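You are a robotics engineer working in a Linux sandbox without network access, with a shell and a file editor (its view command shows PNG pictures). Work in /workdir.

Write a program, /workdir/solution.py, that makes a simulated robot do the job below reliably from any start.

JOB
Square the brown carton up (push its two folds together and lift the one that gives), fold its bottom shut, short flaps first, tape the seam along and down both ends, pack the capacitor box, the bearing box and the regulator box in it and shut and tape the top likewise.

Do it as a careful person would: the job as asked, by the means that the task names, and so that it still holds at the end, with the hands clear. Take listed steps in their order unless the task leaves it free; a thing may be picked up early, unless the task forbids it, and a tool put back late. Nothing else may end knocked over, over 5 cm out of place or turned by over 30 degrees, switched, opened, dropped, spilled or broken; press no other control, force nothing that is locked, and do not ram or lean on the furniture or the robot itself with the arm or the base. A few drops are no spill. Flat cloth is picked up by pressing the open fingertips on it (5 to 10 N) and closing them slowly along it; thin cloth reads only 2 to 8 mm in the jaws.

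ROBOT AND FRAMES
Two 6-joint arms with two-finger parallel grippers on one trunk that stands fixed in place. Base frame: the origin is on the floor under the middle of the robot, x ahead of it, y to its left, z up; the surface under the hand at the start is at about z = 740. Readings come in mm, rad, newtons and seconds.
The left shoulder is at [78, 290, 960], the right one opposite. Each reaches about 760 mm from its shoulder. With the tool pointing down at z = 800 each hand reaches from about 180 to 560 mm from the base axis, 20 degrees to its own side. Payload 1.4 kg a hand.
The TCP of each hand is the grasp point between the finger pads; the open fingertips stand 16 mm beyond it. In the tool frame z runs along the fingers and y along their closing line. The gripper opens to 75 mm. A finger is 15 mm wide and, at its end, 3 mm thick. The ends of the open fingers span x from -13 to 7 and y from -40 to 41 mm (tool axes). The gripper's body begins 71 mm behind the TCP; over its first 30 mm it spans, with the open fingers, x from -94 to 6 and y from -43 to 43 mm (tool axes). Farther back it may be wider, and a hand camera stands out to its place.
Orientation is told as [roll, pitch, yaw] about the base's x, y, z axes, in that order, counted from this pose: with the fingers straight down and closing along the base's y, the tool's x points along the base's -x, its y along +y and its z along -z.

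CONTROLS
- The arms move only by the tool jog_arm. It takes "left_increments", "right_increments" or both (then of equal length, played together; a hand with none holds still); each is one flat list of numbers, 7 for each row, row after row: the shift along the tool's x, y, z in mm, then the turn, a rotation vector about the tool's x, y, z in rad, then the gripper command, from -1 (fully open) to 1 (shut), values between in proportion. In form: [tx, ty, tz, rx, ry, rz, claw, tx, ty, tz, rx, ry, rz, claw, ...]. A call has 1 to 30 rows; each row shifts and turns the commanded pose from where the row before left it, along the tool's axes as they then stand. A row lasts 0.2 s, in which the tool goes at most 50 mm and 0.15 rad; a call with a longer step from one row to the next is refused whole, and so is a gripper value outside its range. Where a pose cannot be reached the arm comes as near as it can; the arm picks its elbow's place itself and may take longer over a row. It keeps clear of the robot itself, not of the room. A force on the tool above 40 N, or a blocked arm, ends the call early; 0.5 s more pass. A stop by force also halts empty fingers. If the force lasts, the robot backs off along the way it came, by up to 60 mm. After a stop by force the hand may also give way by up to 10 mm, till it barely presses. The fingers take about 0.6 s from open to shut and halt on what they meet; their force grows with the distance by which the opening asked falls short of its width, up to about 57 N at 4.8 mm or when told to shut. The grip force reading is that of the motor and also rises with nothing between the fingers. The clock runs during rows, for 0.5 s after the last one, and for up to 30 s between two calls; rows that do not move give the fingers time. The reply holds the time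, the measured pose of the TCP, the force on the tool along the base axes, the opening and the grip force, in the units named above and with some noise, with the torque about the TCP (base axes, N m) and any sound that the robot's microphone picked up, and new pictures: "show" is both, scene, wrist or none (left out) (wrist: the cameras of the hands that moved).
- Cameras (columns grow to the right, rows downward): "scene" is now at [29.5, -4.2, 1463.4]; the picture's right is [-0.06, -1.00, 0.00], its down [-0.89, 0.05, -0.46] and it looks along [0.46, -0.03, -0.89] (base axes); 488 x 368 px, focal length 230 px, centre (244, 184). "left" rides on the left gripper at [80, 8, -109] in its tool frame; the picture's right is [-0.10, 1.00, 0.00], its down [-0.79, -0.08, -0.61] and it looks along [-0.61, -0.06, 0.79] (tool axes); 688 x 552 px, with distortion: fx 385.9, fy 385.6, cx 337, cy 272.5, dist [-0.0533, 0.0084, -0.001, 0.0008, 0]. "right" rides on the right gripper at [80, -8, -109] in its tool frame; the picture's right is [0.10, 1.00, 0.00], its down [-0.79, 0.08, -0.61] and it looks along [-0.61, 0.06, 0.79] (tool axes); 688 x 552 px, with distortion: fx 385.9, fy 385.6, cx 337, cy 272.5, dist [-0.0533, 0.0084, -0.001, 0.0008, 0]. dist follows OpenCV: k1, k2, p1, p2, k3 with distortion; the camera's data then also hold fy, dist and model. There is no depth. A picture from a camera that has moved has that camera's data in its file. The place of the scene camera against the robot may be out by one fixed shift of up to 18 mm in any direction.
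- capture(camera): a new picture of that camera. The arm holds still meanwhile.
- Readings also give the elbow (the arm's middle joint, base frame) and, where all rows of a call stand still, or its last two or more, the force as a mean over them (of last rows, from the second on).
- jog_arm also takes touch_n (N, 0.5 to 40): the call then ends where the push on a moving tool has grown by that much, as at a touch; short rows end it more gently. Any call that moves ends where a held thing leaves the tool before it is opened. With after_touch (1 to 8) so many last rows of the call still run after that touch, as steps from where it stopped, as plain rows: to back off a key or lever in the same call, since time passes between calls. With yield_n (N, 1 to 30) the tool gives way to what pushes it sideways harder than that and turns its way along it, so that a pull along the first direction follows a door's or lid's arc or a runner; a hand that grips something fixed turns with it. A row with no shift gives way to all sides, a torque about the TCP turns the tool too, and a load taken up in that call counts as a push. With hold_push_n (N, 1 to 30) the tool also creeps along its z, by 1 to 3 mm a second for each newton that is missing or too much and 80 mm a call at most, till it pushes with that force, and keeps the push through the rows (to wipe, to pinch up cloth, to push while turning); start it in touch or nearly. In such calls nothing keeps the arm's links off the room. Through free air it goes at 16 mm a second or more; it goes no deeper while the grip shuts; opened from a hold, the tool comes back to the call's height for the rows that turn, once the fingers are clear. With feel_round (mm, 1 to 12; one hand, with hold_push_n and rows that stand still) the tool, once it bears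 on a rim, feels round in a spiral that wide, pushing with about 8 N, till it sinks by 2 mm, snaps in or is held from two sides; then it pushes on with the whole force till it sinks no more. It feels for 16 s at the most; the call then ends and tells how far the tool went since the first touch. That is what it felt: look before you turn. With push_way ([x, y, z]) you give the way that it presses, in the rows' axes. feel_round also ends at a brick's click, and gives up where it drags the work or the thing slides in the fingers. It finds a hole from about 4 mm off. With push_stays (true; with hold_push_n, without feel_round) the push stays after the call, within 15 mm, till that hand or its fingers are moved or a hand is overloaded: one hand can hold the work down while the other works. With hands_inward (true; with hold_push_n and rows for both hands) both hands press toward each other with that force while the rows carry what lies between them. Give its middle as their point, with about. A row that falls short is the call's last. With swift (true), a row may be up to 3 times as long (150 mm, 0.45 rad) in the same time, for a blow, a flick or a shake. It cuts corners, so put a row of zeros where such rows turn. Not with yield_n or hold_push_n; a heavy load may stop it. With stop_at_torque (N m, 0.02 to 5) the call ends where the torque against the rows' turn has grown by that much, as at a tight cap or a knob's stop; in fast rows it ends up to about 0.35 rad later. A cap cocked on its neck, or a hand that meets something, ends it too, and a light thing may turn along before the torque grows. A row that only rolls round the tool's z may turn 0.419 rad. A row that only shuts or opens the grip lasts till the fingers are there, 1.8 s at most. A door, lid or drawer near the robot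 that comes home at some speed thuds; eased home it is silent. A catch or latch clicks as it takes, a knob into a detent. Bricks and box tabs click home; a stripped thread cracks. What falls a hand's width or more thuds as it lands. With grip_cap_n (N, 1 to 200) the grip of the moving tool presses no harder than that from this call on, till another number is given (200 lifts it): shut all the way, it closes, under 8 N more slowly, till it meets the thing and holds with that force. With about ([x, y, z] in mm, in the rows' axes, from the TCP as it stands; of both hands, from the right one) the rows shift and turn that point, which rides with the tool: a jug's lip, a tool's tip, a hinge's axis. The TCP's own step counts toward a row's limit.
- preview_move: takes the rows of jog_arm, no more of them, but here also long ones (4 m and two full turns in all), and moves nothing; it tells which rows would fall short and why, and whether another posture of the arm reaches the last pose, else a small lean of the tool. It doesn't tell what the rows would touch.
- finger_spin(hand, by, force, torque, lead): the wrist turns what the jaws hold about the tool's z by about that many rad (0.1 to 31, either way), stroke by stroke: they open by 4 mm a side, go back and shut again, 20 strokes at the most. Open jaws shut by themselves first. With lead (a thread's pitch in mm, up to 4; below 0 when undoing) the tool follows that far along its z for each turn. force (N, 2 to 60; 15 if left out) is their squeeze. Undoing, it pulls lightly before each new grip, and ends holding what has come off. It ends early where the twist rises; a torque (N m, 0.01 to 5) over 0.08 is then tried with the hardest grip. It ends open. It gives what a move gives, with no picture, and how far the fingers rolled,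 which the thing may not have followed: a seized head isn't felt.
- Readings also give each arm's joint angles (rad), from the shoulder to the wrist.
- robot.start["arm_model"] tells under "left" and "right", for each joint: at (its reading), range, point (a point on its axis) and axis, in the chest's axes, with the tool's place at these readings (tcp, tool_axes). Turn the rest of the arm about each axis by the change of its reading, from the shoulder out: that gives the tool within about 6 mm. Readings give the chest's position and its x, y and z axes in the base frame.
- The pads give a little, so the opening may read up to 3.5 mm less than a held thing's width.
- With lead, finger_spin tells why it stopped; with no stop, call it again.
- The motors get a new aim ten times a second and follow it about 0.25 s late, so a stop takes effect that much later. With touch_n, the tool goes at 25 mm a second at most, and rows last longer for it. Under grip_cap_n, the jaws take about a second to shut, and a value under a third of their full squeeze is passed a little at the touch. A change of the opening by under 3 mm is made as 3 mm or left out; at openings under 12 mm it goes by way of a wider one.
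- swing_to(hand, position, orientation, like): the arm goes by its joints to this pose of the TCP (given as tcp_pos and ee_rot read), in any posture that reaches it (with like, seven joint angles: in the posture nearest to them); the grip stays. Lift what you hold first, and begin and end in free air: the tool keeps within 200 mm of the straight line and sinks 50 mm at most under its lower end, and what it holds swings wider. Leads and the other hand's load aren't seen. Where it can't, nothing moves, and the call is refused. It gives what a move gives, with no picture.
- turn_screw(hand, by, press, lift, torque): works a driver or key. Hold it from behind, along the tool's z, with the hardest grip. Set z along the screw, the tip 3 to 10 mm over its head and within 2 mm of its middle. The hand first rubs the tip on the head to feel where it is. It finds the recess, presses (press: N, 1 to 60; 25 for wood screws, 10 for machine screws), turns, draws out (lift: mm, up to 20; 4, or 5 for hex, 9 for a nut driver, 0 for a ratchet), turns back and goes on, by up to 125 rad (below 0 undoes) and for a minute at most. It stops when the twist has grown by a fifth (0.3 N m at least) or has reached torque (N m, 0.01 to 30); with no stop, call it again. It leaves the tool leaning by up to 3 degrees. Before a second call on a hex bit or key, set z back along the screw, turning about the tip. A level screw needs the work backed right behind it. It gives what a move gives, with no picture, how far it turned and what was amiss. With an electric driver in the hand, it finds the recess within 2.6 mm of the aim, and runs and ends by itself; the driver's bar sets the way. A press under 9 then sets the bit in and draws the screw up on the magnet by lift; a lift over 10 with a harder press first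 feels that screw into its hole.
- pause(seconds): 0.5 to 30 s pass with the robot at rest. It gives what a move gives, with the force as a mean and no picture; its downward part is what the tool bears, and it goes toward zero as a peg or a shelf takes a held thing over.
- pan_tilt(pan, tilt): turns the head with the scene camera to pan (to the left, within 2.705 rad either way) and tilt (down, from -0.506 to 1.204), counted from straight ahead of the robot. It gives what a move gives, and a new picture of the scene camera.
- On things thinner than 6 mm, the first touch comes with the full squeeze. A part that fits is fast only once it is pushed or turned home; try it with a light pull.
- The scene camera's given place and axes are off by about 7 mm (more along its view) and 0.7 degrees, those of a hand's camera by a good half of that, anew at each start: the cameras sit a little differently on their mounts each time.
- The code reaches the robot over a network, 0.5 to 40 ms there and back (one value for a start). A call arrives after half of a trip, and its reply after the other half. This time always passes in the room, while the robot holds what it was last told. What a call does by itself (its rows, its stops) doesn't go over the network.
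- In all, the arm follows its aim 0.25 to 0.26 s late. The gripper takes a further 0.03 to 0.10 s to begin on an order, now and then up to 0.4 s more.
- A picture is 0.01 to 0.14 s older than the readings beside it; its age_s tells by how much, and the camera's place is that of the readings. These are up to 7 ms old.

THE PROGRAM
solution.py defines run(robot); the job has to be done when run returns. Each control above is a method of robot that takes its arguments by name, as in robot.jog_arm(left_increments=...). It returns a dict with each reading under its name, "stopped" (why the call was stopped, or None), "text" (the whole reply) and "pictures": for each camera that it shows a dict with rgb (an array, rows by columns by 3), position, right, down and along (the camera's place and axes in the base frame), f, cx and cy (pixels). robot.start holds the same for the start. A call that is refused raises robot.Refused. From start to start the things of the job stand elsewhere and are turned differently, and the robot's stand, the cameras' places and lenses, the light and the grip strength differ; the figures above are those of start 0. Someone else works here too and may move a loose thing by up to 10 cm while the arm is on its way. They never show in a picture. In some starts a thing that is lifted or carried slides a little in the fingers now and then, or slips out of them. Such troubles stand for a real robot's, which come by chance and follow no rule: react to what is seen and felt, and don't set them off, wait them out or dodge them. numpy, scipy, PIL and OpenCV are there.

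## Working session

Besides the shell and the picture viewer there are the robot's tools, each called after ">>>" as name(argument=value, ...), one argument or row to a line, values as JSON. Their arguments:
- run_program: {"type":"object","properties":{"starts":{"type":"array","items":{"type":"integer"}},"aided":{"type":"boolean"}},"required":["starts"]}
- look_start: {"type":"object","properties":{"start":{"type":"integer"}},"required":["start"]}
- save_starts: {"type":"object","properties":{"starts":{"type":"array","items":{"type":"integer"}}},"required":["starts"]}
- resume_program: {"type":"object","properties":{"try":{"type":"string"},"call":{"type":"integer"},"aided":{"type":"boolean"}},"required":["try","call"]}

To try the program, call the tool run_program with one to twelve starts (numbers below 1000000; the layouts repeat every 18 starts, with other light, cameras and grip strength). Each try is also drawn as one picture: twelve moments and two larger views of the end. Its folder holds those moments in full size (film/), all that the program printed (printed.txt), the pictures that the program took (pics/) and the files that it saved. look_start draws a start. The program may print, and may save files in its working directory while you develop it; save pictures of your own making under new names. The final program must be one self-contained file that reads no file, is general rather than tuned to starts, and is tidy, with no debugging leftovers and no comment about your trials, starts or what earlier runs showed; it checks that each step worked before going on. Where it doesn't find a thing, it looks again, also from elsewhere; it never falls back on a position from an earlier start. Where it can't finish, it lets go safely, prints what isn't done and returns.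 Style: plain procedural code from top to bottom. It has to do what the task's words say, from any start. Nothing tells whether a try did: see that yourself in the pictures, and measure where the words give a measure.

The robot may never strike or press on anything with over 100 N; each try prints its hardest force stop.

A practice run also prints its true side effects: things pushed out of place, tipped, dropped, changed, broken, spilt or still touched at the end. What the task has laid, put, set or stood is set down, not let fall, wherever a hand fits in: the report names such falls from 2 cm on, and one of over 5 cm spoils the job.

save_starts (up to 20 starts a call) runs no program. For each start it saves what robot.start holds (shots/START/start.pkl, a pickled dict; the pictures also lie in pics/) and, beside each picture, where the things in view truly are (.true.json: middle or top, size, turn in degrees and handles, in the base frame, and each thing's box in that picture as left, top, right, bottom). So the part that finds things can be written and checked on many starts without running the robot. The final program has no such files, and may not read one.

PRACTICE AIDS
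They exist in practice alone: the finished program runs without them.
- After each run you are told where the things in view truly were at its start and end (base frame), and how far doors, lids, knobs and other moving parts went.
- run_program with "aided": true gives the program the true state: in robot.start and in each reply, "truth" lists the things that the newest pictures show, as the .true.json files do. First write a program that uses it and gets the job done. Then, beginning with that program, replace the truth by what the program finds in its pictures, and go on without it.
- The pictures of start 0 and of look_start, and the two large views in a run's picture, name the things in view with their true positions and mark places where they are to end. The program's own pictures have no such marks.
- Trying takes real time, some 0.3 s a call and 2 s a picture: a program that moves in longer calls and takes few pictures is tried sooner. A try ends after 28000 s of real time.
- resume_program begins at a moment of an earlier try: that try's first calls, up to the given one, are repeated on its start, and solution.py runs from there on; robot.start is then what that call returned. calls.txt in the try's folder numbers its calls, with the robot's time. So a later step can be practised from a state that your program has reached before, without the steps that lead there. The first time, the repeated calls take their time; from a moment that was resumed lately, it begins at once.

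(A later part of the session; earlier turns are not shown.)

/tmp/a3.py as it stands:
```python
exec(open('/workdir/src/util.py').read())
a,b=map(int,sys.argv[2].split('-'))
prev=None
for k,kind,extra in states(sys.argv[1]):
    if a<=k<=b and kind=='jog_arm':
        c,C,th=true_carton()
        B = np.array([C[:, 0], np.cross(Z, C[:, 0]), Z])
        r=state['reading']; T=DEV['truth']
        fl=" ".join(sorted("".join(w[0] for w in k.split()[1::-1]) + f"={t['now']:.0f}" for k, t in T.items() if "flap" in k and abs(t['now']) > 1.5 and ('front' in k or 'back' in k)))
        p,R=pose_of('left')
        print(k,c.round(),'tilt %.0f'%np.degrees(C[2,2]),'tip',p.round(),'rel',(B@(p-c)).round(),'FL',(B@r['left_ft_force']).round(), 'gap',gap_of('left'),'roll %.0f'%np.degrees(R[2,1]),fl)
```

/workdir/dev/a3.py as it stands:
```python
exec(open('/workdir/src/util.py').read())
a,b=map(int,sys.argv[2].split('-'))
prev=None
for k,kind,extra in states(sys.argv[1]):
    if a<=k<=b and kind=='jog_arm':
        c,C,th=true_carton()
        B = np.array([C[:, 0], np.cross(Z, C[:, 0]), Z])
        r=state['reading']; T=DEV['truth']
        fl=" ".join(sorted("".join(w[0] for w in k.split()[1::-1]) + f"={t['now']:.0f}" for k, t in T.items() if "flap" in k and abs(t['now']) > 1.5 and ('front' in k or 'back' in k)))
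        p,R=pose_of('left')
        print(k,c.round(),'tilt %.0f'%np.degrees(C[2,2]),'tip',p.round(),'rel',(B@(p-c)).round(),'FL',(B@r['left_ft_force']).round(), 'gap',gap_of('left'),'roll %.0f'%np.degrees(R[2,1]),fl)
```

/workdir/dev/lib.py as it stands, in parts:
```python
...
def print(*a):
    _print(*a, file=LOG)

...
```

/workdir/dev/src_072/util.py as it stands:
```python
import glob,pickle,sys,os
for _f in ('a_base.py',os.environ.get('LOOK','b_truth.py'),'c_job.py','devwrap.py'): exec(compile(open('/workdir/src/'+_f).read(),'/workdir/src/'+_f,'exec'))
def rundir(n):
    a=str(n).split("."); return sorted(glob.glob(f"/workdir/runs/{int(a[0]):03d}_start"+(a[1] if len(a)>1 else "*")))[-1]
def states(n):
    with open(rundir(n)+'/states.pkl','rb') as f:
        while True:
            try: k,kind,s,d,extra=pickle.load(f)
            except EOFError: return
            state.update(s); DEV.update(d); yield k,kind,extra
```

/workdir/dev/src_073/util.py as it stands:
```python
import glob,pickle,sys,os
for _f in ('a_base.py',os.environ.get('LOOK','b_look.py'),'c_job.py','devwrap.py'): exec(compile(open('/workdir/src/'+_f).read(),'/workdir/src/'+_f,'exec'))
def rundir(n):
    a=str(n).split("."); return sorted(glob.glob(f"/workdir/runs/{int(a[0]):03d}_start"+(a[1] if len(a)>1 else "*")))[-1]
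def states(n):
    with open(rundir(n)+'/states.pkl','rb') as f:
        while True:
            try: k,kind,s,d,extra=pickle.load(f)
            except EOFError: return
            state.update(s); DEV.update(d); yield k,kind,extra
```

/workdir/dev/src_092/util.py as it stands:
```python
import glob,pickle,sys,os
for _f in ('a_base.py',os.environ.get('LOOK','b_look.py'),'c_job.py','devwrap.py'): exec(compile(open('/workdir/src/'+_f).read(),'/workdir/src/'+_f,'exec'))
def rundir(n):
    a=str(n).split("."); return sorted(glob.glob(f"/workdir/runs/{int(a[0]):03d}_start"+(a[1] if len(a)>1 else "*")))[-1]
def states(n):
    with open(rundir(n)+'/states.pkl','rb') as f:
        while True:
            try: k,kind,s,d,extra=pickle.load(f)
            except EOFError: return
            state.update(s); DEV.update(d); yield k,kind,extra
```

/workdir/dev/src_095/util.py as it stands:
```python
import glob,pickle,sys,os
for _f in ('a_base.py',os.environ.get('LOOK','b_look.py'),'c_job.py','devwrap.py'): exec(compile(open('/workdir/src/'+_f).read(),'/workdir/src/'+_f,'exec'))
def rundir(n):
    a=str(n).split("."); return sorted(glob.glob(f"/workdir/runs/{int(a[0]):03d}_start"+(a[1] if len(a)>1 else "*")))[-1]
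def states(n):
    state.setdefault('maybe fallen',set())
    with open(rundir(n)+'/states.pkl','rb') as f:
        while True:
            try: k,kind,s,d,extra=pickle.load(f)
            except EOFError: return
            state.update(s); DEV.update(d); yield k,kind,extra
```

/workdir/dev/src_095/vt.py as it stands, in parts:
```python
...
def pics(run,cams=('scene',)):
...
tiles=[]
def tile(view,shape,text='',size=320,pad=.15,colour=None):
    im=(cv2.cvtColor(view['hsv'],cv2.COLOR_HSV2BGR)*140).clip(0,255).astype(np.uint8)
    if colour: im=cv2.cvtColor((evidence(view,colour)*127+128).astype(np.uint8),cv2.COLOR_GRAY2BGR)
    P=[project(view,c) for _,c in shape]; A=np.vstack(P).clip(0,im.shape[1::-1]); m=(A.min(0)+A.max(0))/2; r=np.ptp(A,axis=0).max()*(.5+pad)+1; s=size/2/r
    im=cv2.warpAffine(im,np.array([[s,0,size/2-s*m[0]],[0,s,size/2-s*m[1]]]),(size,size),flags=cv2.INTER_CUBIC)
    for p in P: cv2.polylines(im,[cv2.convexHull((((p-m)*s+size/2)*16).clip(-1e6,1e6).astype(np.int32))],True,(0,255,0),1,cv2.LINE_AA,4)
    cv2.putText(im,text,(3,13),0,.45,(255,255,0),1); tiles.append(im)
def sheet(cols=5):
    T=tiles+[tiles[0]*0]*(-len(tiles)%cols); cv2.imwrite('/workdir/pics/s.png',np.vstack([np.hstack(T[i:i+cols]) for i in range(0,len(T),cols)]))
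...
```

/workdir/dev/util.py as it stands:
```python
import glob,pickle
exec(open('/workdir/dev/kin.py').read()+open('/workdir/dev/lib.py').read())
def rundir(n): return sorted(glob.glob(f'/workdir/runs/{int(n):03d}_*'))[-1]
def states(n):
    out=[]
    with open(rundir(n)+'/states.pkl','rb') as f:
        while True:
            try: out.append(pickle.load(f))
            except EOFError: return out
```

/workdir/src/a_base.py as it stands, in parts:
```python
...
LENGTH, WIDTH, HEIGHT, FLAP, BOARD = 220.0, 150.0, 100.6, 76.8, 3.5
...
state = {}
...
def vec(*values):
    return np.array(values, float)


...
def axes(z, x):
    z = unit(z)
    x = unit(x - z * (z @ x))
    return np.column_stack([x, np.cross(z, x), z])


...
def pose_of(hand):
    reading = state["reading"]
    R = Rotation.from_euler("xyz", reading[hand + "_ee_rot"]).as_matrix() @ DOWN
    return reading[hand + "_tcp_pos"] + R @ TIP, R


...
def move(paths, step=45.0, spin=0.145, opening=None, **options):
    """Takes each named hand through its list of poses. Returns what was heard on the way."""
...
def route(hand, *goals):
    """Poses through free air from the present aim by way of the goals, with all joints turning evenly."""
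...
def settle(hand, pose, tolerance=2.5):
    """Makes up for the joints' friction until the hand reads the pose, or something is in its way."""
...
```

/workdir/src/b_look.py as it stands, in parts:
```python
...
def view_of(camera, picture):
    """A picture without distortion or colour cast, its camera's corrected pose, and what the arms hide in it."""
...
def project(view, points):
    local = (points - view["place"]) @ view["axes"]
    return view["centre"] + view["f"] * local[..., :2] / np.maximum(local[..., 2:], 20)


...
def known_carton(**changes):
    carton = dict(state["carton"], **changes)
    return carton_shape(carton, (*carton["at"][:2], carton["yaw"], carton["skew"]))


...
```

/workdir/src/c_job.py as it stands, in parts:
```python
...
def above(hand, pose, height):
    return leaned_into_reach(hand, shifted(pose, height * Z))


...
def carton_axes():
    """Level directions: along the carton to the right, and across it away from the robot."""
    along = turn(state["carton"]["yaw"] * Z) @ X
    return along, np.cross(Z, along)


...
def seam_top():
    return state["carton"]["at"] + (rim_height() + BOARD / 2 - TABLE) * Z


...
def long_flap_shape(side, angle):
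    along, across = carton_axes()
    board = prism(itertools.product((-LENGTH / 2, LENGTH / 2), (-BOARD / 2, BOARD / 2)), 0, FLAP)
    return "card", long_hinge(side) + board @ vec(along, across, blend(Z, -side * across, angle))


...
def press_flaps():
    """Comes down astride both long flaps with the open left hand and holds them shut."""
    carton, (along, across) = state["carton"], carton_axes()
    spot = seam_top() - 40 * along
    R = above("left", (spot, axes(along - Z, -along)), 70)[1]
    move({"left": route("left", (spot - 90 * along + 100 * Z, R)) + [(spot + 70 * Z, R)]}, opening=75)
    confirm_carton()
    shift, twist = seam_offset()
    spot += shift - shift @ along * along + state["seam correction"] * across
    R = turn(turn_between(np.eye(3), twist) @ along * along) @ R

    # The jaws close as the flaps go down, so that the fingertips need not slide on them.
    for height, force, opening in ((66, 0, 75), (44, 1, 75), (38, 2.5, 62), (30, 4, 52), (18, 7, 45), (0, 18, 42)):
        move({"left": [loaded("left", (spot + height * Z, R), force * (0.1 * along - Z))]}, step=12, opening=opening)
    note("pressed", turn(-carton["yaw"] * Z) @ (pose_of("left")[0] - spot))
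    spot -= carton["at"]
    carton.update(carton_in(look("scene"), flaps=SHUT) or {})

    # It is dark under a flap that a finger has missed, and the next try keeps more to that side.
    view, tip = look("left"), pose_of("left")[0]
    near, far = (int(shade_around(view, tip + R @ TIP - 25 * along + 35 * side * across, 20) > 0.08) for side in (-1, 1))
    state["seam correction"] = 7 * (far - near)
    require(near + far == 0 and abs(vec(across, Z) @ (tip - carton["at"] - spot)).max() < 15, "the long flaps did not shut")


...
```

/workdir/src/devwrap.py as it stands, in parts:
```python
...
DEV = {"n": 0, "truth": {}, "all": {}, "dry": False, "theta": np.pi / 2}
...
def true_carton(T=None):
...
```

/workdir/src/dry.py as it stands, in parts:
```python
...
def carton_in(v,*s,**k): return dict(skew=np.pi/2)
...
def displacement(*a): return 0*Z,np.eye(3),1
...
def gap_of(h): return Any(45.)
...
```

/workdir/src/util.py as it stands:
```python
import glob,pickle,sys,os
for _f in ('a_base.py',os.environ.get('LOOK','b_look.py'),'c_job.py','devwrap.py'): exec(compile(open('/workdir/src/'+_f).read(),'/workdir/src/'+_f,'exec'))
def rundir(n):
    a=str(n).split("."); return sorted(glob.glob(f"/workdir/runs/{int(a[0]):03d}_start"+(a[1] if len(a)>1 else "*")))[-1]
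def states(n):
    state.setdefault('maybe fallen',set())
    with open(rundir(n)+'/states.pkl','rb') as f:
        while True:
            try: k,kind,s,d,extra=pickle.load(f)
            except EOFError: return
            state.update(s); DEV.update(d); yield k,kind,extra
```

```bash
cd /workdir; ./l 107.101 | grep "shade\|pressed\|offset carton left\|!!" | awk '$1>215 && ($1<300 || $1>600)' | cut -c1-130; python3 /tmp/a3.py 107.101 638-647;  python3 /tmp/a3.py 107.101 224-232
```

```text
 224 shade 0.2811794 | w=87 bb=46 bf=42 bl=95 br=89 [409 -257 866] yaw -56
 224 offset carton left [-7 -12 14] [-3 1 5] 0.82 [409 -257]
 231 pressed [-6.4 13.7 9.7] | w=87 bb=54 bf=42 bl=95 br=89 [396 -264 870] yaw -52 tilt [0 -87 -3]
 233 shade 0.41225466 | w=87 bb=54 bf=42 bl=95 br=89 [396 -264 870] yaw -52 tilt [-0 -87 -3]
 233 shade 0.0 | w=87 bb=54 bf=42 bl=95 br=89 [396 -264 870] yaw -52 tilt [-0 -87 -3]
 233 !! the long flaps did not shut | w=87 bb=54 bf=42 bl=95 br=89 [396 -264 870] yaw -52 tilt [-0 -87 -3]
 246 !! the carton was moved | w=88 bb=47 bf=46 bl=95 br=89 [409 -291 866] yaw -51
 282 shade 0.33605087 | w=88 bb=47 bf=47 bl=95 br=89 [408 -266 866] yaw -54
 282 offset carton left [-3 -8 16] [-6 0 4] 0.81 [408 -266]
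 288 pressed [-0.6 -3.3 1 ] | w=87 bb=90 bf=90 bl=95 br=90 [408 -266 866] yaw -54
 290 shade 0.0 | w=87 bb=90 bf=90 bl=95 [408 -266 866] yaw -54
 290 shade 0.0 | w=87 bb=90 bf=90 bl=95 [408 -266 866] yaw -54
 640 shade 0.24203302 | w=87 tb=41 tf=46 tl=96 tr=90 [412 -255 792] yaw -60
 640 offset carton left [-9 -11 15] [-3 1 4] 0.83 [412 -255]
 646 pressed [-8.9 1.4 0.9] | w=87 tb=38 tf=90 tl=96 tr=91 [405 -256 792] yaw -57
 648 shade 0.12813075 | w=87 tb=38 tf=90 tl=96 tr=91 [405 -256 792] yaw -57
 648 shade 0.0 | w=87 tb=38 tf=90 tl=96 tr=91 [405 -256 792] yaw -57
 648 !! the long flaps did not shut | w=87 tb=38 tf=90 tl=96 tr=91 [405 -256 792] yaw -57
 660 shade 0.18433478 | w=87 tb=36 tf=53 tl=96 tr=90 [403 -256 792] yaw -56
 660 offset carton left [-11 -11 16] [-3 0 6] 0.84 [403 -256]
 666 pressed [-10.3 3.3 1.2] | w=87 tb=45 tf=90 tl=96 tr=91 [393 -260 792] yaw -51
 668 shade 0.2475297 | w=87 tb=45 tf=90 tl=96 tr=91 [393 -260 792] yaw -51
 668 shade 0.0 | w=87 tb=45 tf=90 tl=96 tr=91 [393 -260 792] yaw -51
 668 !! the long flaps did not shut | w=87 tb=45 tf=90 tl=96 tr=91 [393 -260 792] yaw -51
 680 shade 0.13196068 | w=87 tb=42 tf=53 tl=96 tr=90 [391 -264 792] yaw -49
 680 offset carton left [-12 -15 16] [-5 -1 6] 0.83 [391 -264]
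 686 pressed [-9.3 3.1 0.7] | w=87 tb=38 tf=90 tl=96 tr=91 [381 -269 792] yaw -44
 688 shade 0.0030060674 | w=87 tb=38 tf=90 tl=96 tr=91 [381 -269 792] yaw -44
 688 shade 0.0 | w=87 tb=38 tf=90 tl=96 tr=91 [381 -269 792] yaw -44
 688 !! the long flaps did not shut | w=87 tb=38 tf=90 tl=96 tr=91 [381 -269 792] yaw -44
 722 shade 0.2073796 | w=87 tb=37 tf=53 tl=96 tr=90 [402 -254 792] yaw -57
 722 offset carton left [-11 -12 15] [-3 0 6] 0.84 [402 -254]
 728 pressed [-8.9 1.4 1.8] | w=87 tb=41 tf=90 tl=96 tr=91 [395 -257 792] yaw -53
 730 shade 0.19139645 | w=87 tb=41 tf=90 tl=96 tr=91 [395 -257 792] yaw -53
 730 shade 0.0 | w=87 tb=41 tf=90 tl=96 tr=91 [395 -257 792] yaw -53
 730 !! the long flaps did not shut | w=87 tb=41 tf=90 tl=96 tr=91 [395 -257 792] yaw -53
638 [ 412. -255.  792.] tilt -0 tip [ 390. -219.  919.] rel [-42.  -2. 127.] FL [-8. -1. -1.] gap 75.0 roll -0 bf=90 tb=41 tf=46
641 [ 412. -255.  792.] tilt -0 tip [ 383. -222.  927.] rel [-43.  -9. 135.] FL [-5. -0. -2.] gap 75.0 roll -1 tb=36 tf=46
642 [ 409. -255.  792.] tilt -0 tip [ 383. -224.  911.] rel [-39.  -6. 119.] FL [-1.  2.  1.] gap 75.0 roll -2 tb=38 tf=46
643 [ 409. -255.  792.] tilt -0 tip [ 379. -222.  899.] rel [-44.  -8. 107.] FL [-3. -0.  1.] gap 62.0 roll -2 tb=38 tf=50
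644 [ 407. -255.  792.] tilt -0 tip [ 379. -220.  888.] rel [-45.  -5.  96.] FL [ 3. -1.  4.] gap 51.8 roll -2 tb=38 tf=62
645 [ 405. -256.  792.] tilt -0 tip [ 376. -220.  874.] rel [-46.  -5.  82.] FL [-0.  1.  6.] gap 45.0 roll -2 tb=38 tf=82
646 [ 405. -256.  792.] tilt 0 tip [ 374. -218.  860.] rel [-49.  -5.  68.] FL [-3. -1. 21.] gap 41.9 roll -1 tb=38 tf=90
225 [ 407. -258.  867.] tilt 0 tip [ 379. -228. 1004.] rel [-41.  -6. 137.] FL [0. 1. 1.] gap 74.7 roll -2 bb=46 bf=41
226 [ 399. -262.  866.] tilt 0 tip [ 377. -227.  969.] rel [-41.   4. 102.] FL [ 6. -1.  2.] gap 74.7 roll -2 bb=46 bf=42
227 [ 398. -263.  866.] tilt -0 tip [ 377. -226.  965.] rel [-42.   5.  99.] FL [ 4. -0.  3.] gap 61.7 roll -2 bb=49 bf=42
228 [ 389. -268.  866.] tilt -0 tip [ 376. -225.  954.] rel [-42.  18.  88.] FL [ 4. -1.  5.] gap 52.1 roll -2 bb=53 bf=42
229 [ 390. -269.  866.] tilt -0 tip [ 382. -225.  962.] rel [-39.  22.  95.] FL [1. 1. 0.] gap 42.8 roll -1 bb=47 bf=42
230 [ 390. -269.  866.] tilt -0 tip [ 378. -225.  955.] rel [-42.  19.  89.] FL [ 2. -0. 11.] gap 43.7 roll -1 bb=47 bf=42
231 [ 396. -264.  870.] tilt -3 tip [ 382. -218.  943.] rel [-44.  18.  73.] FL [-3. -1. 22.] gap 42.2 roll 2 bb=54 bf=42
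```

```bash
cd /workdir/src; cat > /tmp/v1.py <<'E'
exec(open('/workdir/src/vt.py').read())
run=sys.argv[1]; ks=list(map(int,sys.argv[2].split(',')))
note=lambda *a:None
for k,c,p in pics(run,('left',)):
    if k in ks:
        v=view_of(c,p); piv=pose_of('left')[0]
        gap = seam_top() + vec(*itertools.product((FLAP - LENGTH / 2, LENGTH / 2 - FLAP), (-70, 70))) @ carton_axes()
        state['carton']['flaps'].update(near=43,far=43)
        sh = known_carton() + [("shade", gap), long_flap_shape(1, 43), long_flap_shape(-1, 43)]
        im=(cv2.cvtColor(v['hsv'],cv2.COLOR_HSV2BGR)*150).clip(0,255).astype(np.uint8)
        if gap_of('left')>70:
            s,t,share=displacement(v,sh,piv)
            for co,x in sh[-3:]: cv2.polylines(im,[cv2.convexHull(project(v,piv+s+(x-piv)@t.T).astype(np.int32))],True,(0,255,0),1,cv2.LINE_AA)
        im=cv2.resize(im[:400],(430,250),interpolation=cv2.INTER_AREA); cv2.putText(im,str(k),(3,13),0,.45,(255,255,0),1); tiles.append(im)
sheet(4)
E
python3 /tmp/v1.py 107.101 225,233,246,640,648,660,668,680,688,722,730,255,256,257
```

```text
(no output)
```

View /workdir/pics/s.png

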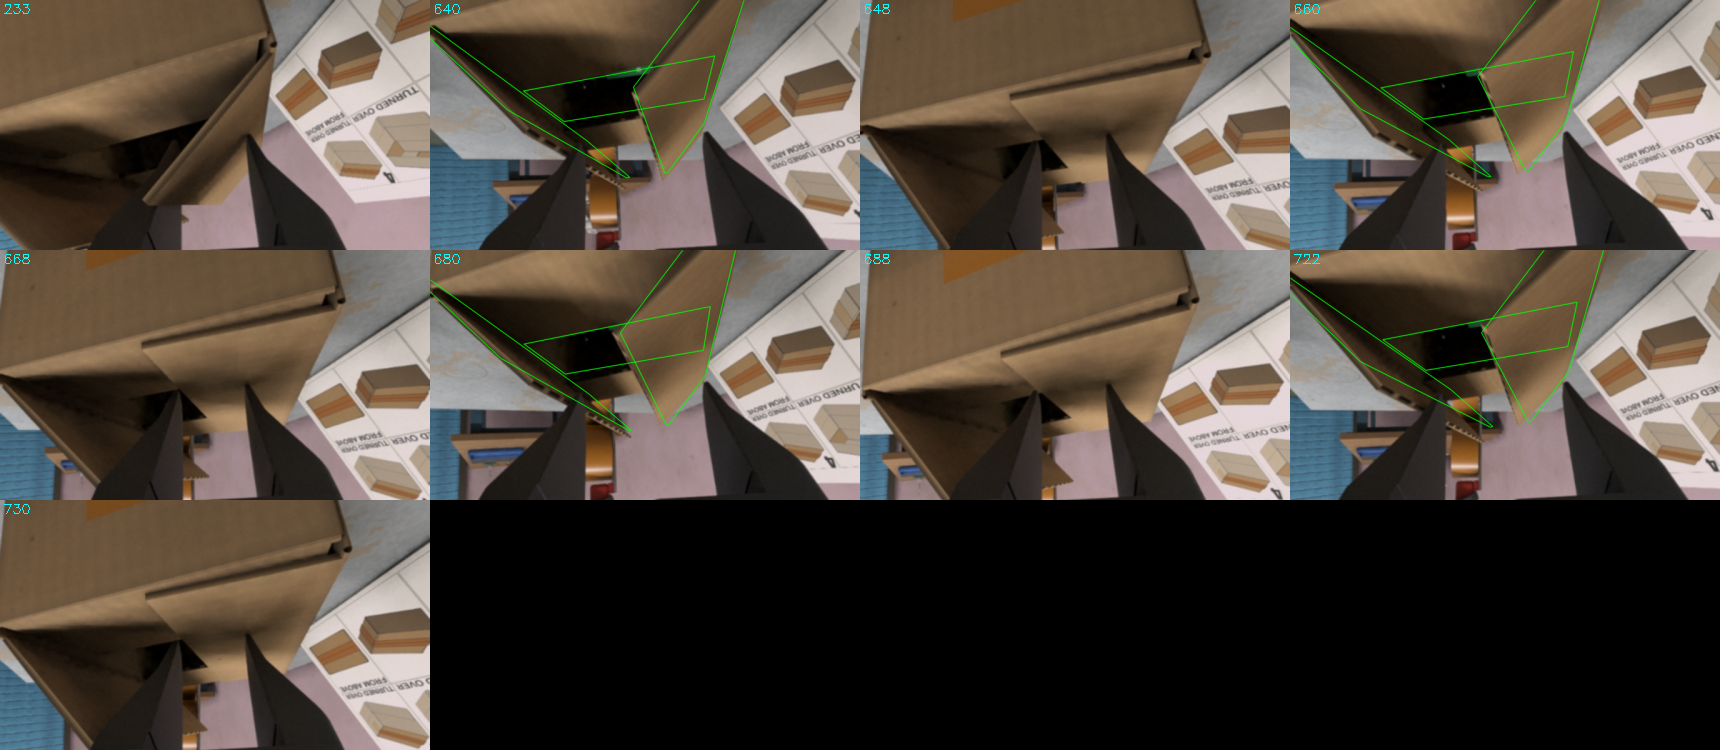

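```bash
cd /workdir/src; ./sub c_job.py <<'E'
    R = above("left", (spot, axes(along - Z, -along)), 70)[1]
    move({"left": route("left", (spot - 90 * along + 100 * Z, R)) + [(spot + 70 * Z, R)]}, opening=75)
===>
    R = above("left", (spot, axes(along - Z, -along)), 90)[1]
    move({"left": route("left", (spot - 90 * along + 105 * Z, R)) + [(spot - 35 * along + 95 * Z, R)]}, opening=75)
=====
    # The jaws close as the flaps go down, so that the fingertips need not slide on them.
    for height, force, opening in ((66, 0, 75), (44, 1, 75),
===>
    move({"left": [(spot + 84 * Z, R)]}, step=20)
    settle("left", (spot + 84 * Z, R))

    # The jaws close as the flaps go down, so that the fingertips need not slide on them.
    for height, force, opening in ((44, 1, 75),
E
python3 - <<'E'
s=open('/workdir/src/c_job.py').read()
s=s.replace('''@ along * along) @ R

    move({"left": [(spot + 84''','''@ along * along) @ R
    move({"left": [(spot + 84''')
open('/workdir/src/c_job.py','w').write(s)
E
sed -n '/^def move/,/^def require/p' a_base.py; sed -n '/^def hold_near_flap/,/^def flap_pinch/p' c_job.py; cd ..; ./l 107.96 | awk '$1>60 && $1<310' | grep -v " v " | cut -c1-150 | head -40
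```

```text
def move(paths, step=45.0, spin=0.145, opening=None, **options):
    """Takes each named hand through its list of poses. Returns what was heard on the way."""
    if opening is not None:
        state["opening"].update(dict.fromkeys(paths, opening))
        state["holding"] -= set(paths)
    rows = cut_into_rows(paths, step, spin)
    heard = ""
    while any(rows.values()):
        reply = ask("jog_arm", **{hand + "_increments": increments(hand, rows[hand][:30]) for hand in rows}, **options)
        heard += " ".join(line for line in reply["text"].split("\n") if "heard" in line)
        stopped, short = reply["stopped"], "out of reach" in reply["text"]
        done = int(re.search(r"row (\d+)", stopped or reply["text"])[1]) if stopped or short else 30
        for hand in rows:
            state["aim"][hand] = pose_of(hand) if stopped else rows[hand][:done][-1]
        state["astray"].update(SIDE if stopped or short else ())
        require(not short or "short by 0.0 mm" in reply["text"], "a move fell short")
        require(not stopped or "left the tool" in stopped, f"a move was stopped ({stopped})")
        lost = {hand for hand in state["holding"] if gap_of(hand) < 1}
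        state["holding"] -= lost
        require(lost.isdisjoint(rows), "what was held slipped out of the fingers")
        rows = cut_into_rows({hand: poses[done - bool(stopped):] for hand, poses in rows.items()}, step, spin)
    return heard


def restore_aim(hand):
    """A move that falls short leaves the robot's commanded pose off the program's aim; this sets it there again."""
    if hand in state["astray"]:
        tip, R = state["aim"][hand]
        ask("swing_to", hand=hand, position=(tip - R @ TIP).tolist(),
            orientation=Rotation.from_matrix(R @ DOWN).as_euler("xyz").tolist())
        state["astray"].remove(hand)


def route(hand, *goals):
    """Poses through free air from the present aim by way of the goals, with all joints turning evenly."""
    path, q = [], solve_arm(hand, state["aim"][hand])[0]
    for goal in goals:
        end = solve_arm(hand, within_ranges(hand, goal))[0]
        probe = [arm_chain(hand, angles)[-1] for angles in np.linspace(q, end, 9)]
        count = 1 + int(8 * max(max(np.linalg.norm(b[0] - a[0]) / 43, np.linalg.norm(turn_between(a[1], b[1])) / 0.139)
                                for a, b in zip(probe, probe[1:])))
        path += [arm_chain(hand, angles)[-1] for angles in np.linspace(q, end, count + 1)[1:]]
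        q = end
    return path


def settle(hand, pose, tolerance=2.5):
    """Makes up for the joints' friction until the hand reads the pose, or something is in its way."""
    limit = 20
    while tolerance < np.linalg.norm(pose[0] - pose_of(hand)[0]) < limit:
        error = pose[0] - pose_of(hand)[0]
        move({hand: [shifted(state["aim"][hand], error)]})
        limit = 0.8 * np.linalg.norm(error)


def grip(hand, opening, **options):
    move({hand: [state["aim"][hand]]}, opening=opening, **options)
    return gap_of(hand)


def take_hold(hand, thing, width, force=200, leeway=8):
    require(abs(grip(hand, 0, grip_cap_n=force) - width) < min(0.75 * width, leeway), f"the {thing} was missed")
    state["holding"].add(hand)


def raised(hand, azimuth, reach):
    swing = turn(rad(azimuth) * Z)
    return leaned_into_reach(hand, (vec(60, 300 * SIDE[hand], 1000) + reach * swing @ X, swing @ turn(-0.3 * Y) @ DOWN))


def aside(hand):
    """A pose beside the work, out of the head camera's way."""
    return raised(hand, 20 if hand == "left" else -55, 275)


def step_aside(*hands):
    move({hand: route(hand, aside(hand)) for hand in hands})
    for hand in hands:
        restore_aim(hand)


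def require(condition, failure):
def hold_near_flap(holder):
    """Pinches the near long flap and slides the carton to the work place by it. Returns the hand's pose."""
    def hold(hinge, toward):
        return hinge - HOLD_BACK * toward + 48 * Z, axes(toward - Z, -toward)

    look_at_carton()
    carton, toward = state["carton"], SIDE[holder] * carton_axes()[0]
    pinch = hold(long_hinge(-1), toward)
    move({holder: route(holder, shifted(pinch, 70 * Z - 30 * toward)) + [shifted(pinch, 55 * Z)]}, opening=55)
    confirm_carton()
    move({holder: [pinch]}, step=28)
    take_hold(holder, "long flap", BOARD)
    carton.update(at=WORK_PLACE, yaw=-np.pi / 2)
    pinch = hold(WORK_PLACE + (rim_height() - TABLE) * Z - (WIDTH + BOARD) / 2 * X, -SIDE[holder] * Y)
    move({holder: [pinch, loaded(holder, pinch, -4 * Z)]}, step=20)
    carton.update(carton_in(look("scene")) or {})
    return pinch


def fold_short_flap(holder, pusher, tilt):
    """One hand holds the carton; the other pushes the short flap on its side as far past shut as it goes."""
    pinch = hold_near_flap(holder)
    carton, (along, across) = state["carton"], carton_axes()
    out, loose = SIDE[holder] * along, not carton["floor"] and carton["flaps"]["right"] < LOCKING_FOLD
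    hinge = long_hinge(-1) + (LENGTH + BOARD) / 2 * out + (WIDTH + BOARD) / 2 * across - BOARD * Z

    # A loose carton is pushed close to the held wall, so that the flap folds before the walls skew.
    def push(angle):
        outward = blend(out, Z, max(angle, 0))
        tip = hinge + PUSH_RADIUS * (np.cos(rad(max(angle, 0))) * Z - np.sin(rad(angle)) * out) + 4 * outward
        nearer = np.interp(angle, (25, 65, 120), (20 + 19 * loose, 20, 8))
        facing = blend(out, -across, np.interp(angle, (25, 65), (8 * loose, 0)))
        return tip - nearer * across, axes(blend(-Z, -facing, np.interp(angle, (10, 100, 165), (45, 33, 3))), facing)

    # The long flap is held leaning outward, or it would bar the short one.
    def hold(force):
        R = turn(rad(tilt) * along)
        return loaded(holder, (pinch[0] + 48 * (R @ Z - Z), R @ pinch[1]), force)

    move({pusher: route(pusher, shifted(push(-60), 40 * out + 10 * Z)) + [push(-55)], holder: [hold(-4 * Z)]})
    hinge += carton_offset(pusher)[0]
    reach = hinge - pose_of(holder)[0]
    move({pusher: [push(-10)]}, step=12, opening=45)
    angle, force, radial, stalls = -5.0, 1.5, 0.0, 0
    while angle < 175 and stalls < (1 if angle > 145 else 5):
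        goal = min(angle + 14, 185)
        press = force * blend(out, Z, max(angle, 0))
        state["opening"][pusher] = np.interp(goal, (50, 85), (45, 15))
        move({pusher: [loaded(pusher, push(goal), radial * blend(Z, -out, angle) - press)],
              holder: [hold(0.8 * press * (1, 1, 0) - 4 * Z)]}, step=12)
        hinge[:2] = (pose_of(holder)[0] + reach)[:2]
        arm = pose_of(pusher)[0] - 4 * blend(out, Z, max(angle, 0)) - hinge
        reached = 90 - np.degrees(np.arctan2(arm[2], -arm @ out))
        note("F %.1f %.1f angle %.0f r %.0f" % (force, radial, reached, np.hypot(arm @ out, arm[2])))
        force = np.clip(force + 0.1 * (goal + 3 - reached), 0, 10)
        radial = np.clip(0.7 * radial + 0.15 * (PUSH_RADIUS - np.hypot(arm @ out, arm[2])), -3, 3)
        angle, stalls = max(angle, reached), (stalls + 1) * (reached < angle + 3)
    note("folded", pusher, round(angle), tilt)
    back = [push(a) for a in np.linspace(angle, min(angle, 75), 4)]
    move({pusher: back + [shifted(push(min(angle, 60)), 30 * Z + 60 * out)], holder: [hold(-2 * Z)]}, step=25)
    move({holder: [pinch]})
    grip(holder, 45)
    move({holder: [shifted(pinch, 65 * Z)]})
    step_aside("left", "right")
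    carton["flaps"][pusher] = min(max(carton["flaps"][pusher], KEPT_FOLD * angle), 90)


def fold_short_flaps():
    """Folds the right short flap till it holds the carton square, then both far enough past shut to stay level."""
    flaps = state["carton"]["flaps"]
    for tilt in (5, 5, 5, 9, 9, 9, 12):
        holder, pusher = ("left", "right") if flaps["right"] < max(LOCKING_FOLD, flaps["left"]) else ("right", "left")
        if flaps[pusher] < 83:
            fold_short_flap(holder, pusher, tilt)
            look_at_carton()
            if abs(state["carton"]["skew"] - np.pi / 2) > rad(13):
                flaps.update(left=0.0, right=10.0)
    require(min(flaps["left"], flaps["right"]) > 77, "a short flap does not stay folded")


def flap_pinch(side, depth, radius, angle):
 63 == stand the carton bottom up t=94 real=71 | w=72 [414 -84 815] yaw -92
 70 tipped | w=72 bb=5 [364 -127 868] yaw -94
 74 == fold the short flaps of the bottom t=116 real=85 | w=72 [366 -128 866] yaw -94
 83 offset carton right [-12 7 -2] [-0 -3 13] 0.66 [361 -59]
 99 folded right 103 5 | w=135 bf=-8 br=14 tf=6 tr=-2 [348 25 866] yaw -96
 114 offset carton right [-14 5 -1] [-0 -6 14] 0.66 [374 -30]
 131 folded right 107 5 | w=135 bf=-8 br=13 tf=12 tr=-7 [353 30 866] yaw -95
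 146 offset carton right [-15 4 -1] [-0 -6 14] 0.66 [376 -24]
 163 folded right 105 5 | w=135 bf=-7 br=12 tf=14 tr=-8 [353 33 865] yaw -94
 178 offset carton right [-14 3 -2] [-0 -2 14] 0.64 [370 -22]
 196 folded right 114 9 | w=135 bf=-11 br=16 tf=13 tr=-7 [351 34 865] yaw -94
 211 offset carton right [-13 2 -2] [-0 -1 13] 0.64 [373 -26]
 229 folded right 117 9 | w=135 bf=-11 br=17 tf=14 tr=-8 [355 33 865] yaw -94
 244 offset carton right [-13 1 -2] [-1 -3 14] 0.65 [373 -26]
 262 folded right 117 9 | w=135 bf=-12 br=18 tf=13 tr=-7 [356 33 865] yaw -93
 277 offset carton right [-15 0 -2] [-1 0 13] 0.63 [369 -26]
 295 folded right 119 12 | w=135 bf=-13 br=20 tf=15 tr=-9 [352 30 865] yaw -94
 301 !! a short flap does not stay folded | w=90 br=8 [379 -24 866] yaw -92
```

```bash
cd /workdir; for r in 093 095 101 107; do ./l $r | awk '/####/{printf "\n%s ",$2; n=0} /fold the short flaps of the bottom/{on=1} /take the tape gun for the bottom/{on=0} on&&/offset carton right/&&n<2{n++; printf "%s %s %s %s %s %s ", $5,$6,$7,$8,$9,$10; p=1} on&&p&&/folded right/{printf "-> %s %s | ",$4,$7; p=0}'; done | cut -c1-130; cat > /tmp/a4.py <<'E'
exec(open('/workdir/src/util.py').read())
a,b=map(int,sys.argv[2].split('-'))
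for k,kind,extra in states(sys.argv[1]):
    if a<=k<=b and kind=='jog_arm':
        c,C,th=true_carton(); r=state['reading']; T=DEV['truth']; m=vec(*DEV['all']['brown carton']['centre'])
        fl=" ".join(sorted("".join(w[0] for w in k.split()[1::-1]) + f"={t['now']:.0f}" for k, t in T.items() if "flap" in k and abs(t['now']) > 1.5))
        print(k,'w %.0f'%np.degrees(th),'R-front',(pose_of('right')[0]-m).round(),'F',np.round(r['right_ft_force']),'gap',gap_of('right'),'yaw',DEV['all']['brown carton']['yaw'],fl)
E
echo; python3 /tmp/a4.py 107.96 82-92
```

```text
093_start4 [-7 13 4] [3 -3 5] -> 159 w=85 | [3 10 0] [4 -1 -2] -> 175 w=87 | 
093_start65 
093_start67 [1 2 3] [-2 -4 4] -> 153 w=85 | [4 -2 -2] [0 -2 -1] -> 173 w=87 | 
093_start68 [-2 11 3] [1 -5 6] -> 166 w=85 | 
093_start69 [-1 8 4] [3 -9 3] -> 25 w=91 | [-1 10 4] [3 -9 4] -> 167 w=85 | 
093_start70 [-4 3 4] [-2 -3 5] -> 163 w=85 | 
093_start71 [-12 13 -2] [-0 0 11] -> 173 w=84 | 
093_start72 [-9 10 -3] [-5 1 7] -> 178 w=83 | 
093_start73 [-3 -5 9] [1 -6 1] -> 45 w=104 | [-9 -3 7] [2 -7 5] -> 149 w=86 | 
093_start74 [-7 10 -9] [-4 3 9] -> 181 w=83 | 
095_start4 [-5 12 3] [2 -4 5] -> 166 w=84 | 
095_start65 [-3 9 -5] [-4 -3 5] -> 17 w=86 | [-10 6 -4] [-3 -3 10] -> 176 w=84 | 
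095_start71 [-13 12 -2] [-0 0 11] -> 174 w=84 | 
095_start75 [-5 6 2] [-2 -1 7] -> 30 w=88 | [-5 1 -0] [-2 -1 4] -> 158 w=85 | 
095_start76 [-6 12 2] [2 -3 7] -> 167 w=84 | 
095_start77 [-3 14 0] [1 -8 3] -> 152 w=85 | [3 10 0] [4 -7 1] -> 175 w=87 | 
095_start78 [-2 10 1] [-1 -4 7] -> 167 w=85 | 
095_start79 [-4 9 3] [-2 -6 4] -> 157 w=85 | [3 9 -1] [-0 -5 2] -> 176 w=87 | 
095_start80 [-8 4 2] [-0 1 8] -> 158 w=86 | [-8 1 1] [2 -0 6] -> 180 w=87 | 
095_start81 [-1 5 5] [2 -2 2] -> 26 w=83 | [0 7 1] [3 -1 2] -> 176 w=85 | 
101_start81 [-2 8 1] [3 -3 4] -> 19 w=83 | [3 9 1] [3 -1 4] -> 175 w=85 | 
101_start82 [-14 1 1] [-1 1 12] -> 165 w=85 | 
101_start83 [-3 11 -2] [-3 -4 6] -> 14 w=86 | [-13 10 -3] [-2 -3 13] -> 175 w=85 | 
101_start84 [-5 5 -1] [-4 -7 6] -> 156 w=85 | [-1 3 -2] [-3 -3 4] -> 178 w=87 | 
101_start85 [-1 9 -1] [-1 -3 3] -> 156 w=85 | [2 5 -2] [0 -2 -1] -> 180 w=87 | 
101_start86 [-3 4 2] [1 -4 5] -> 30 w=95 | [-4 4 2] [2 -5 6] -> 155 w=86 | 
101_start87 [1 11 1] [3 -9 5] -> 25 w=90 | [1 13 1] [4 -10 6] -> 168 w=85 | 
101_start88 [-2 5 -0] [-2 -1 5] -> 169 w=85 | 
101_start89 [-15 8 -4] [-2 1 13] -> 164 w=85 | 
101_start90 [-9 11 -3] [-5 1 7] -> 175 w=84 | 
107_start101 [-1 9 -0] [-1 -4 5] -> 22 w=90 | [1 10 -0] [-1 -4 5] -> 178 w=84 | 
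107_start91 [-2 5 1] [1 -5 3] -> 153 w=85 | [-0 3 0] [3 -4 -1] -> 171 w=87 | 
107_start92 [-6 1 -6] [-4 5 4] -> 179 w=83 | 
107_start93 [-5 10 -1] [-1 -2 4] -> 32 w=87 | [2 7 -2] [-1 -1 2] -> 176 w=84 | 
107_start94 [-6 17 -2] [3 -3 6] -> 155 w=85 | [1 16 -2] [4 -0 -0] -> 178 w=87 | 
107_start95 [-4 6 0] [1 -7 5] -> 144 w=85 | [-1 5 0] [1 -6 3] -> 162 w=87 | 
107_start96 [-12 7 -2] [-0 -3 13] -> 103 w=135 | [-14 5 -1] [-0 -6 14] -> 107 w=135 | 
107_start97 [-1 5 -0] [-2 -5 3] -> 149 w=85 | [5 4 -2] [-1 -5 0] -> 169 w=87 | 
107_start98 [-6 7 -1] [-1 0 5] -> 175 w=85 | 
107_start99 [-6 7 2] [3 -1 6] -> 16 w=84 | [-3 9 1] [3 -0 6] -> 175 w=85 | 

82 w 72 R-front [  55. -173.  105.] F [ 3. -1.  1.] gap 59.6 yaw -95.0 bf=-3
84 w 81 R-front [  43. -127.  104.] F [ 3. -2.  1.] gap 44.4 yaw -95.0 bf=-3
85 w 92 R-front [  41. -108.  105.] F [ 1. -3.  1.] gap 44.4 yaw -95.0 bf=-4 br=9
86 w 106 R-front [ 42. -98. 103.] F [ 1. -5.  0.] gap 44.4 yaw -95.0 bf=-4 br=12
87 w 115 R-front [ 51. -89.  99.] F [-1. -4.  0.] gap 44.4 yaw -95.0 bf=-4 br=13
88 w 124 R-front [ 57. -80.  94.] F [-1. -5.  1.] gap 44.4 yaw -96.0 bf=-5 br=12 tf=2
89 w 135 R-front [ 60. -69.  88.] F [-1. -5.  1.] gap 44.4 yaw -96.0 bf=-5 br=9 tf=2
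90 w 135 R-front [ 67. -63.  75.] F [-0. -4.  0.] gap 34.2 yaw -96.0 bf=-4 br=7
91 w 135 R-front [ 70. -58.  65.] F [ 2. -4.  4.] gap 23.2 yaw -96.0 bf=-4 br=8 tf=3
92 w 135 R-front [ 75. -55.  56.] F [-2. -5.  5.] gap 15.0 yaw -95.0 bf=-6 br=10 tf=5
```

```bash
cd /workdir; ./l 107.96 | awk '$2>70 && $2<150' | grep " v " | cut -c1-150 | head; cat > /tmp/v6.py <<'E'
exec(open('/workdir/src/vt.py').read())
note=lambda *a:None
for spec in sys.argv[1:]:
  run,ks=spec.split(':'); ks=list(map(int,ks.split(',')))
  for k,c,p in pics(run,('left','right','scene')):
    if k>max(ks): break
    if k in ks:
        v=view_of(c,p); cc,C,th=true_carton(); ca=state['carton']
        if c=='scene':
            r=carton_in(v); sh=known_carton(**r); print(run,k,'seen',r['at'].round(),np.degrees([r['yaw'],r['skew']]).round(),'true',cc.round(),DEV['all']['brown carton']['yaw'],round(np.degrees(th)))
        else:
            piv=pose_of(c)[0]; s,t,share=displacement(v,known_carton(),piv); sh=[(co,piv+s+(x-piv)@t.T) for co,x in known_carton()]
        tile(v,sh,f'{run} {k}',size=400,pad=.1)
sheet(4)
E
python3 /tmp/v6.py 107.96:81,83,112,114 095.78:60,61,62,63,64,65,66,67,68,69,70,71,72,73,74,75,76,77,78,79,80,81,82,83,84,85,86,87,88,89,90
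```

```text
  v carton 81 [16.  2.  5.  1.]
107.96 81 seen [382. -57. 740.] [-90.  72.] true [365. -59. 872.] -95.0 72
  v carton 112 [13. -7.  1. -6.]
107.96 112 seen [394. -37. 740.] [-93.  82.] true [381. -29. 872.] -94.0 88
095.78 61 seen [420. -62. 740.] [-91.  77.] true [418. -81. 815.] -91.0 74
095.78 62 seen [421. -61. 740.] [-91.  76.] true [418. -81. 815.] -91.0 74
095.78 64 seen [424. -62. 740.] [-92.  76.] true [418. -82. 816.] -91.0 74
095.78 72 seen [ 361. -125.  740.] [-92.  70.] true [ 363. -123.  866.] -93.0 73
095.78 73 seen [ 361. -126.  740.] [-92.  70.] true [ 363. -123.  866.] -93.0 73
095.78 75 seen [ 361. -126.  740.] [-93.  70.] true [ 363. -123.  866.] -93.0 73
095.78 79 seen [367. -54. 740.] [-95.  75.] true [365. -55. 870.] -95.0 74
```

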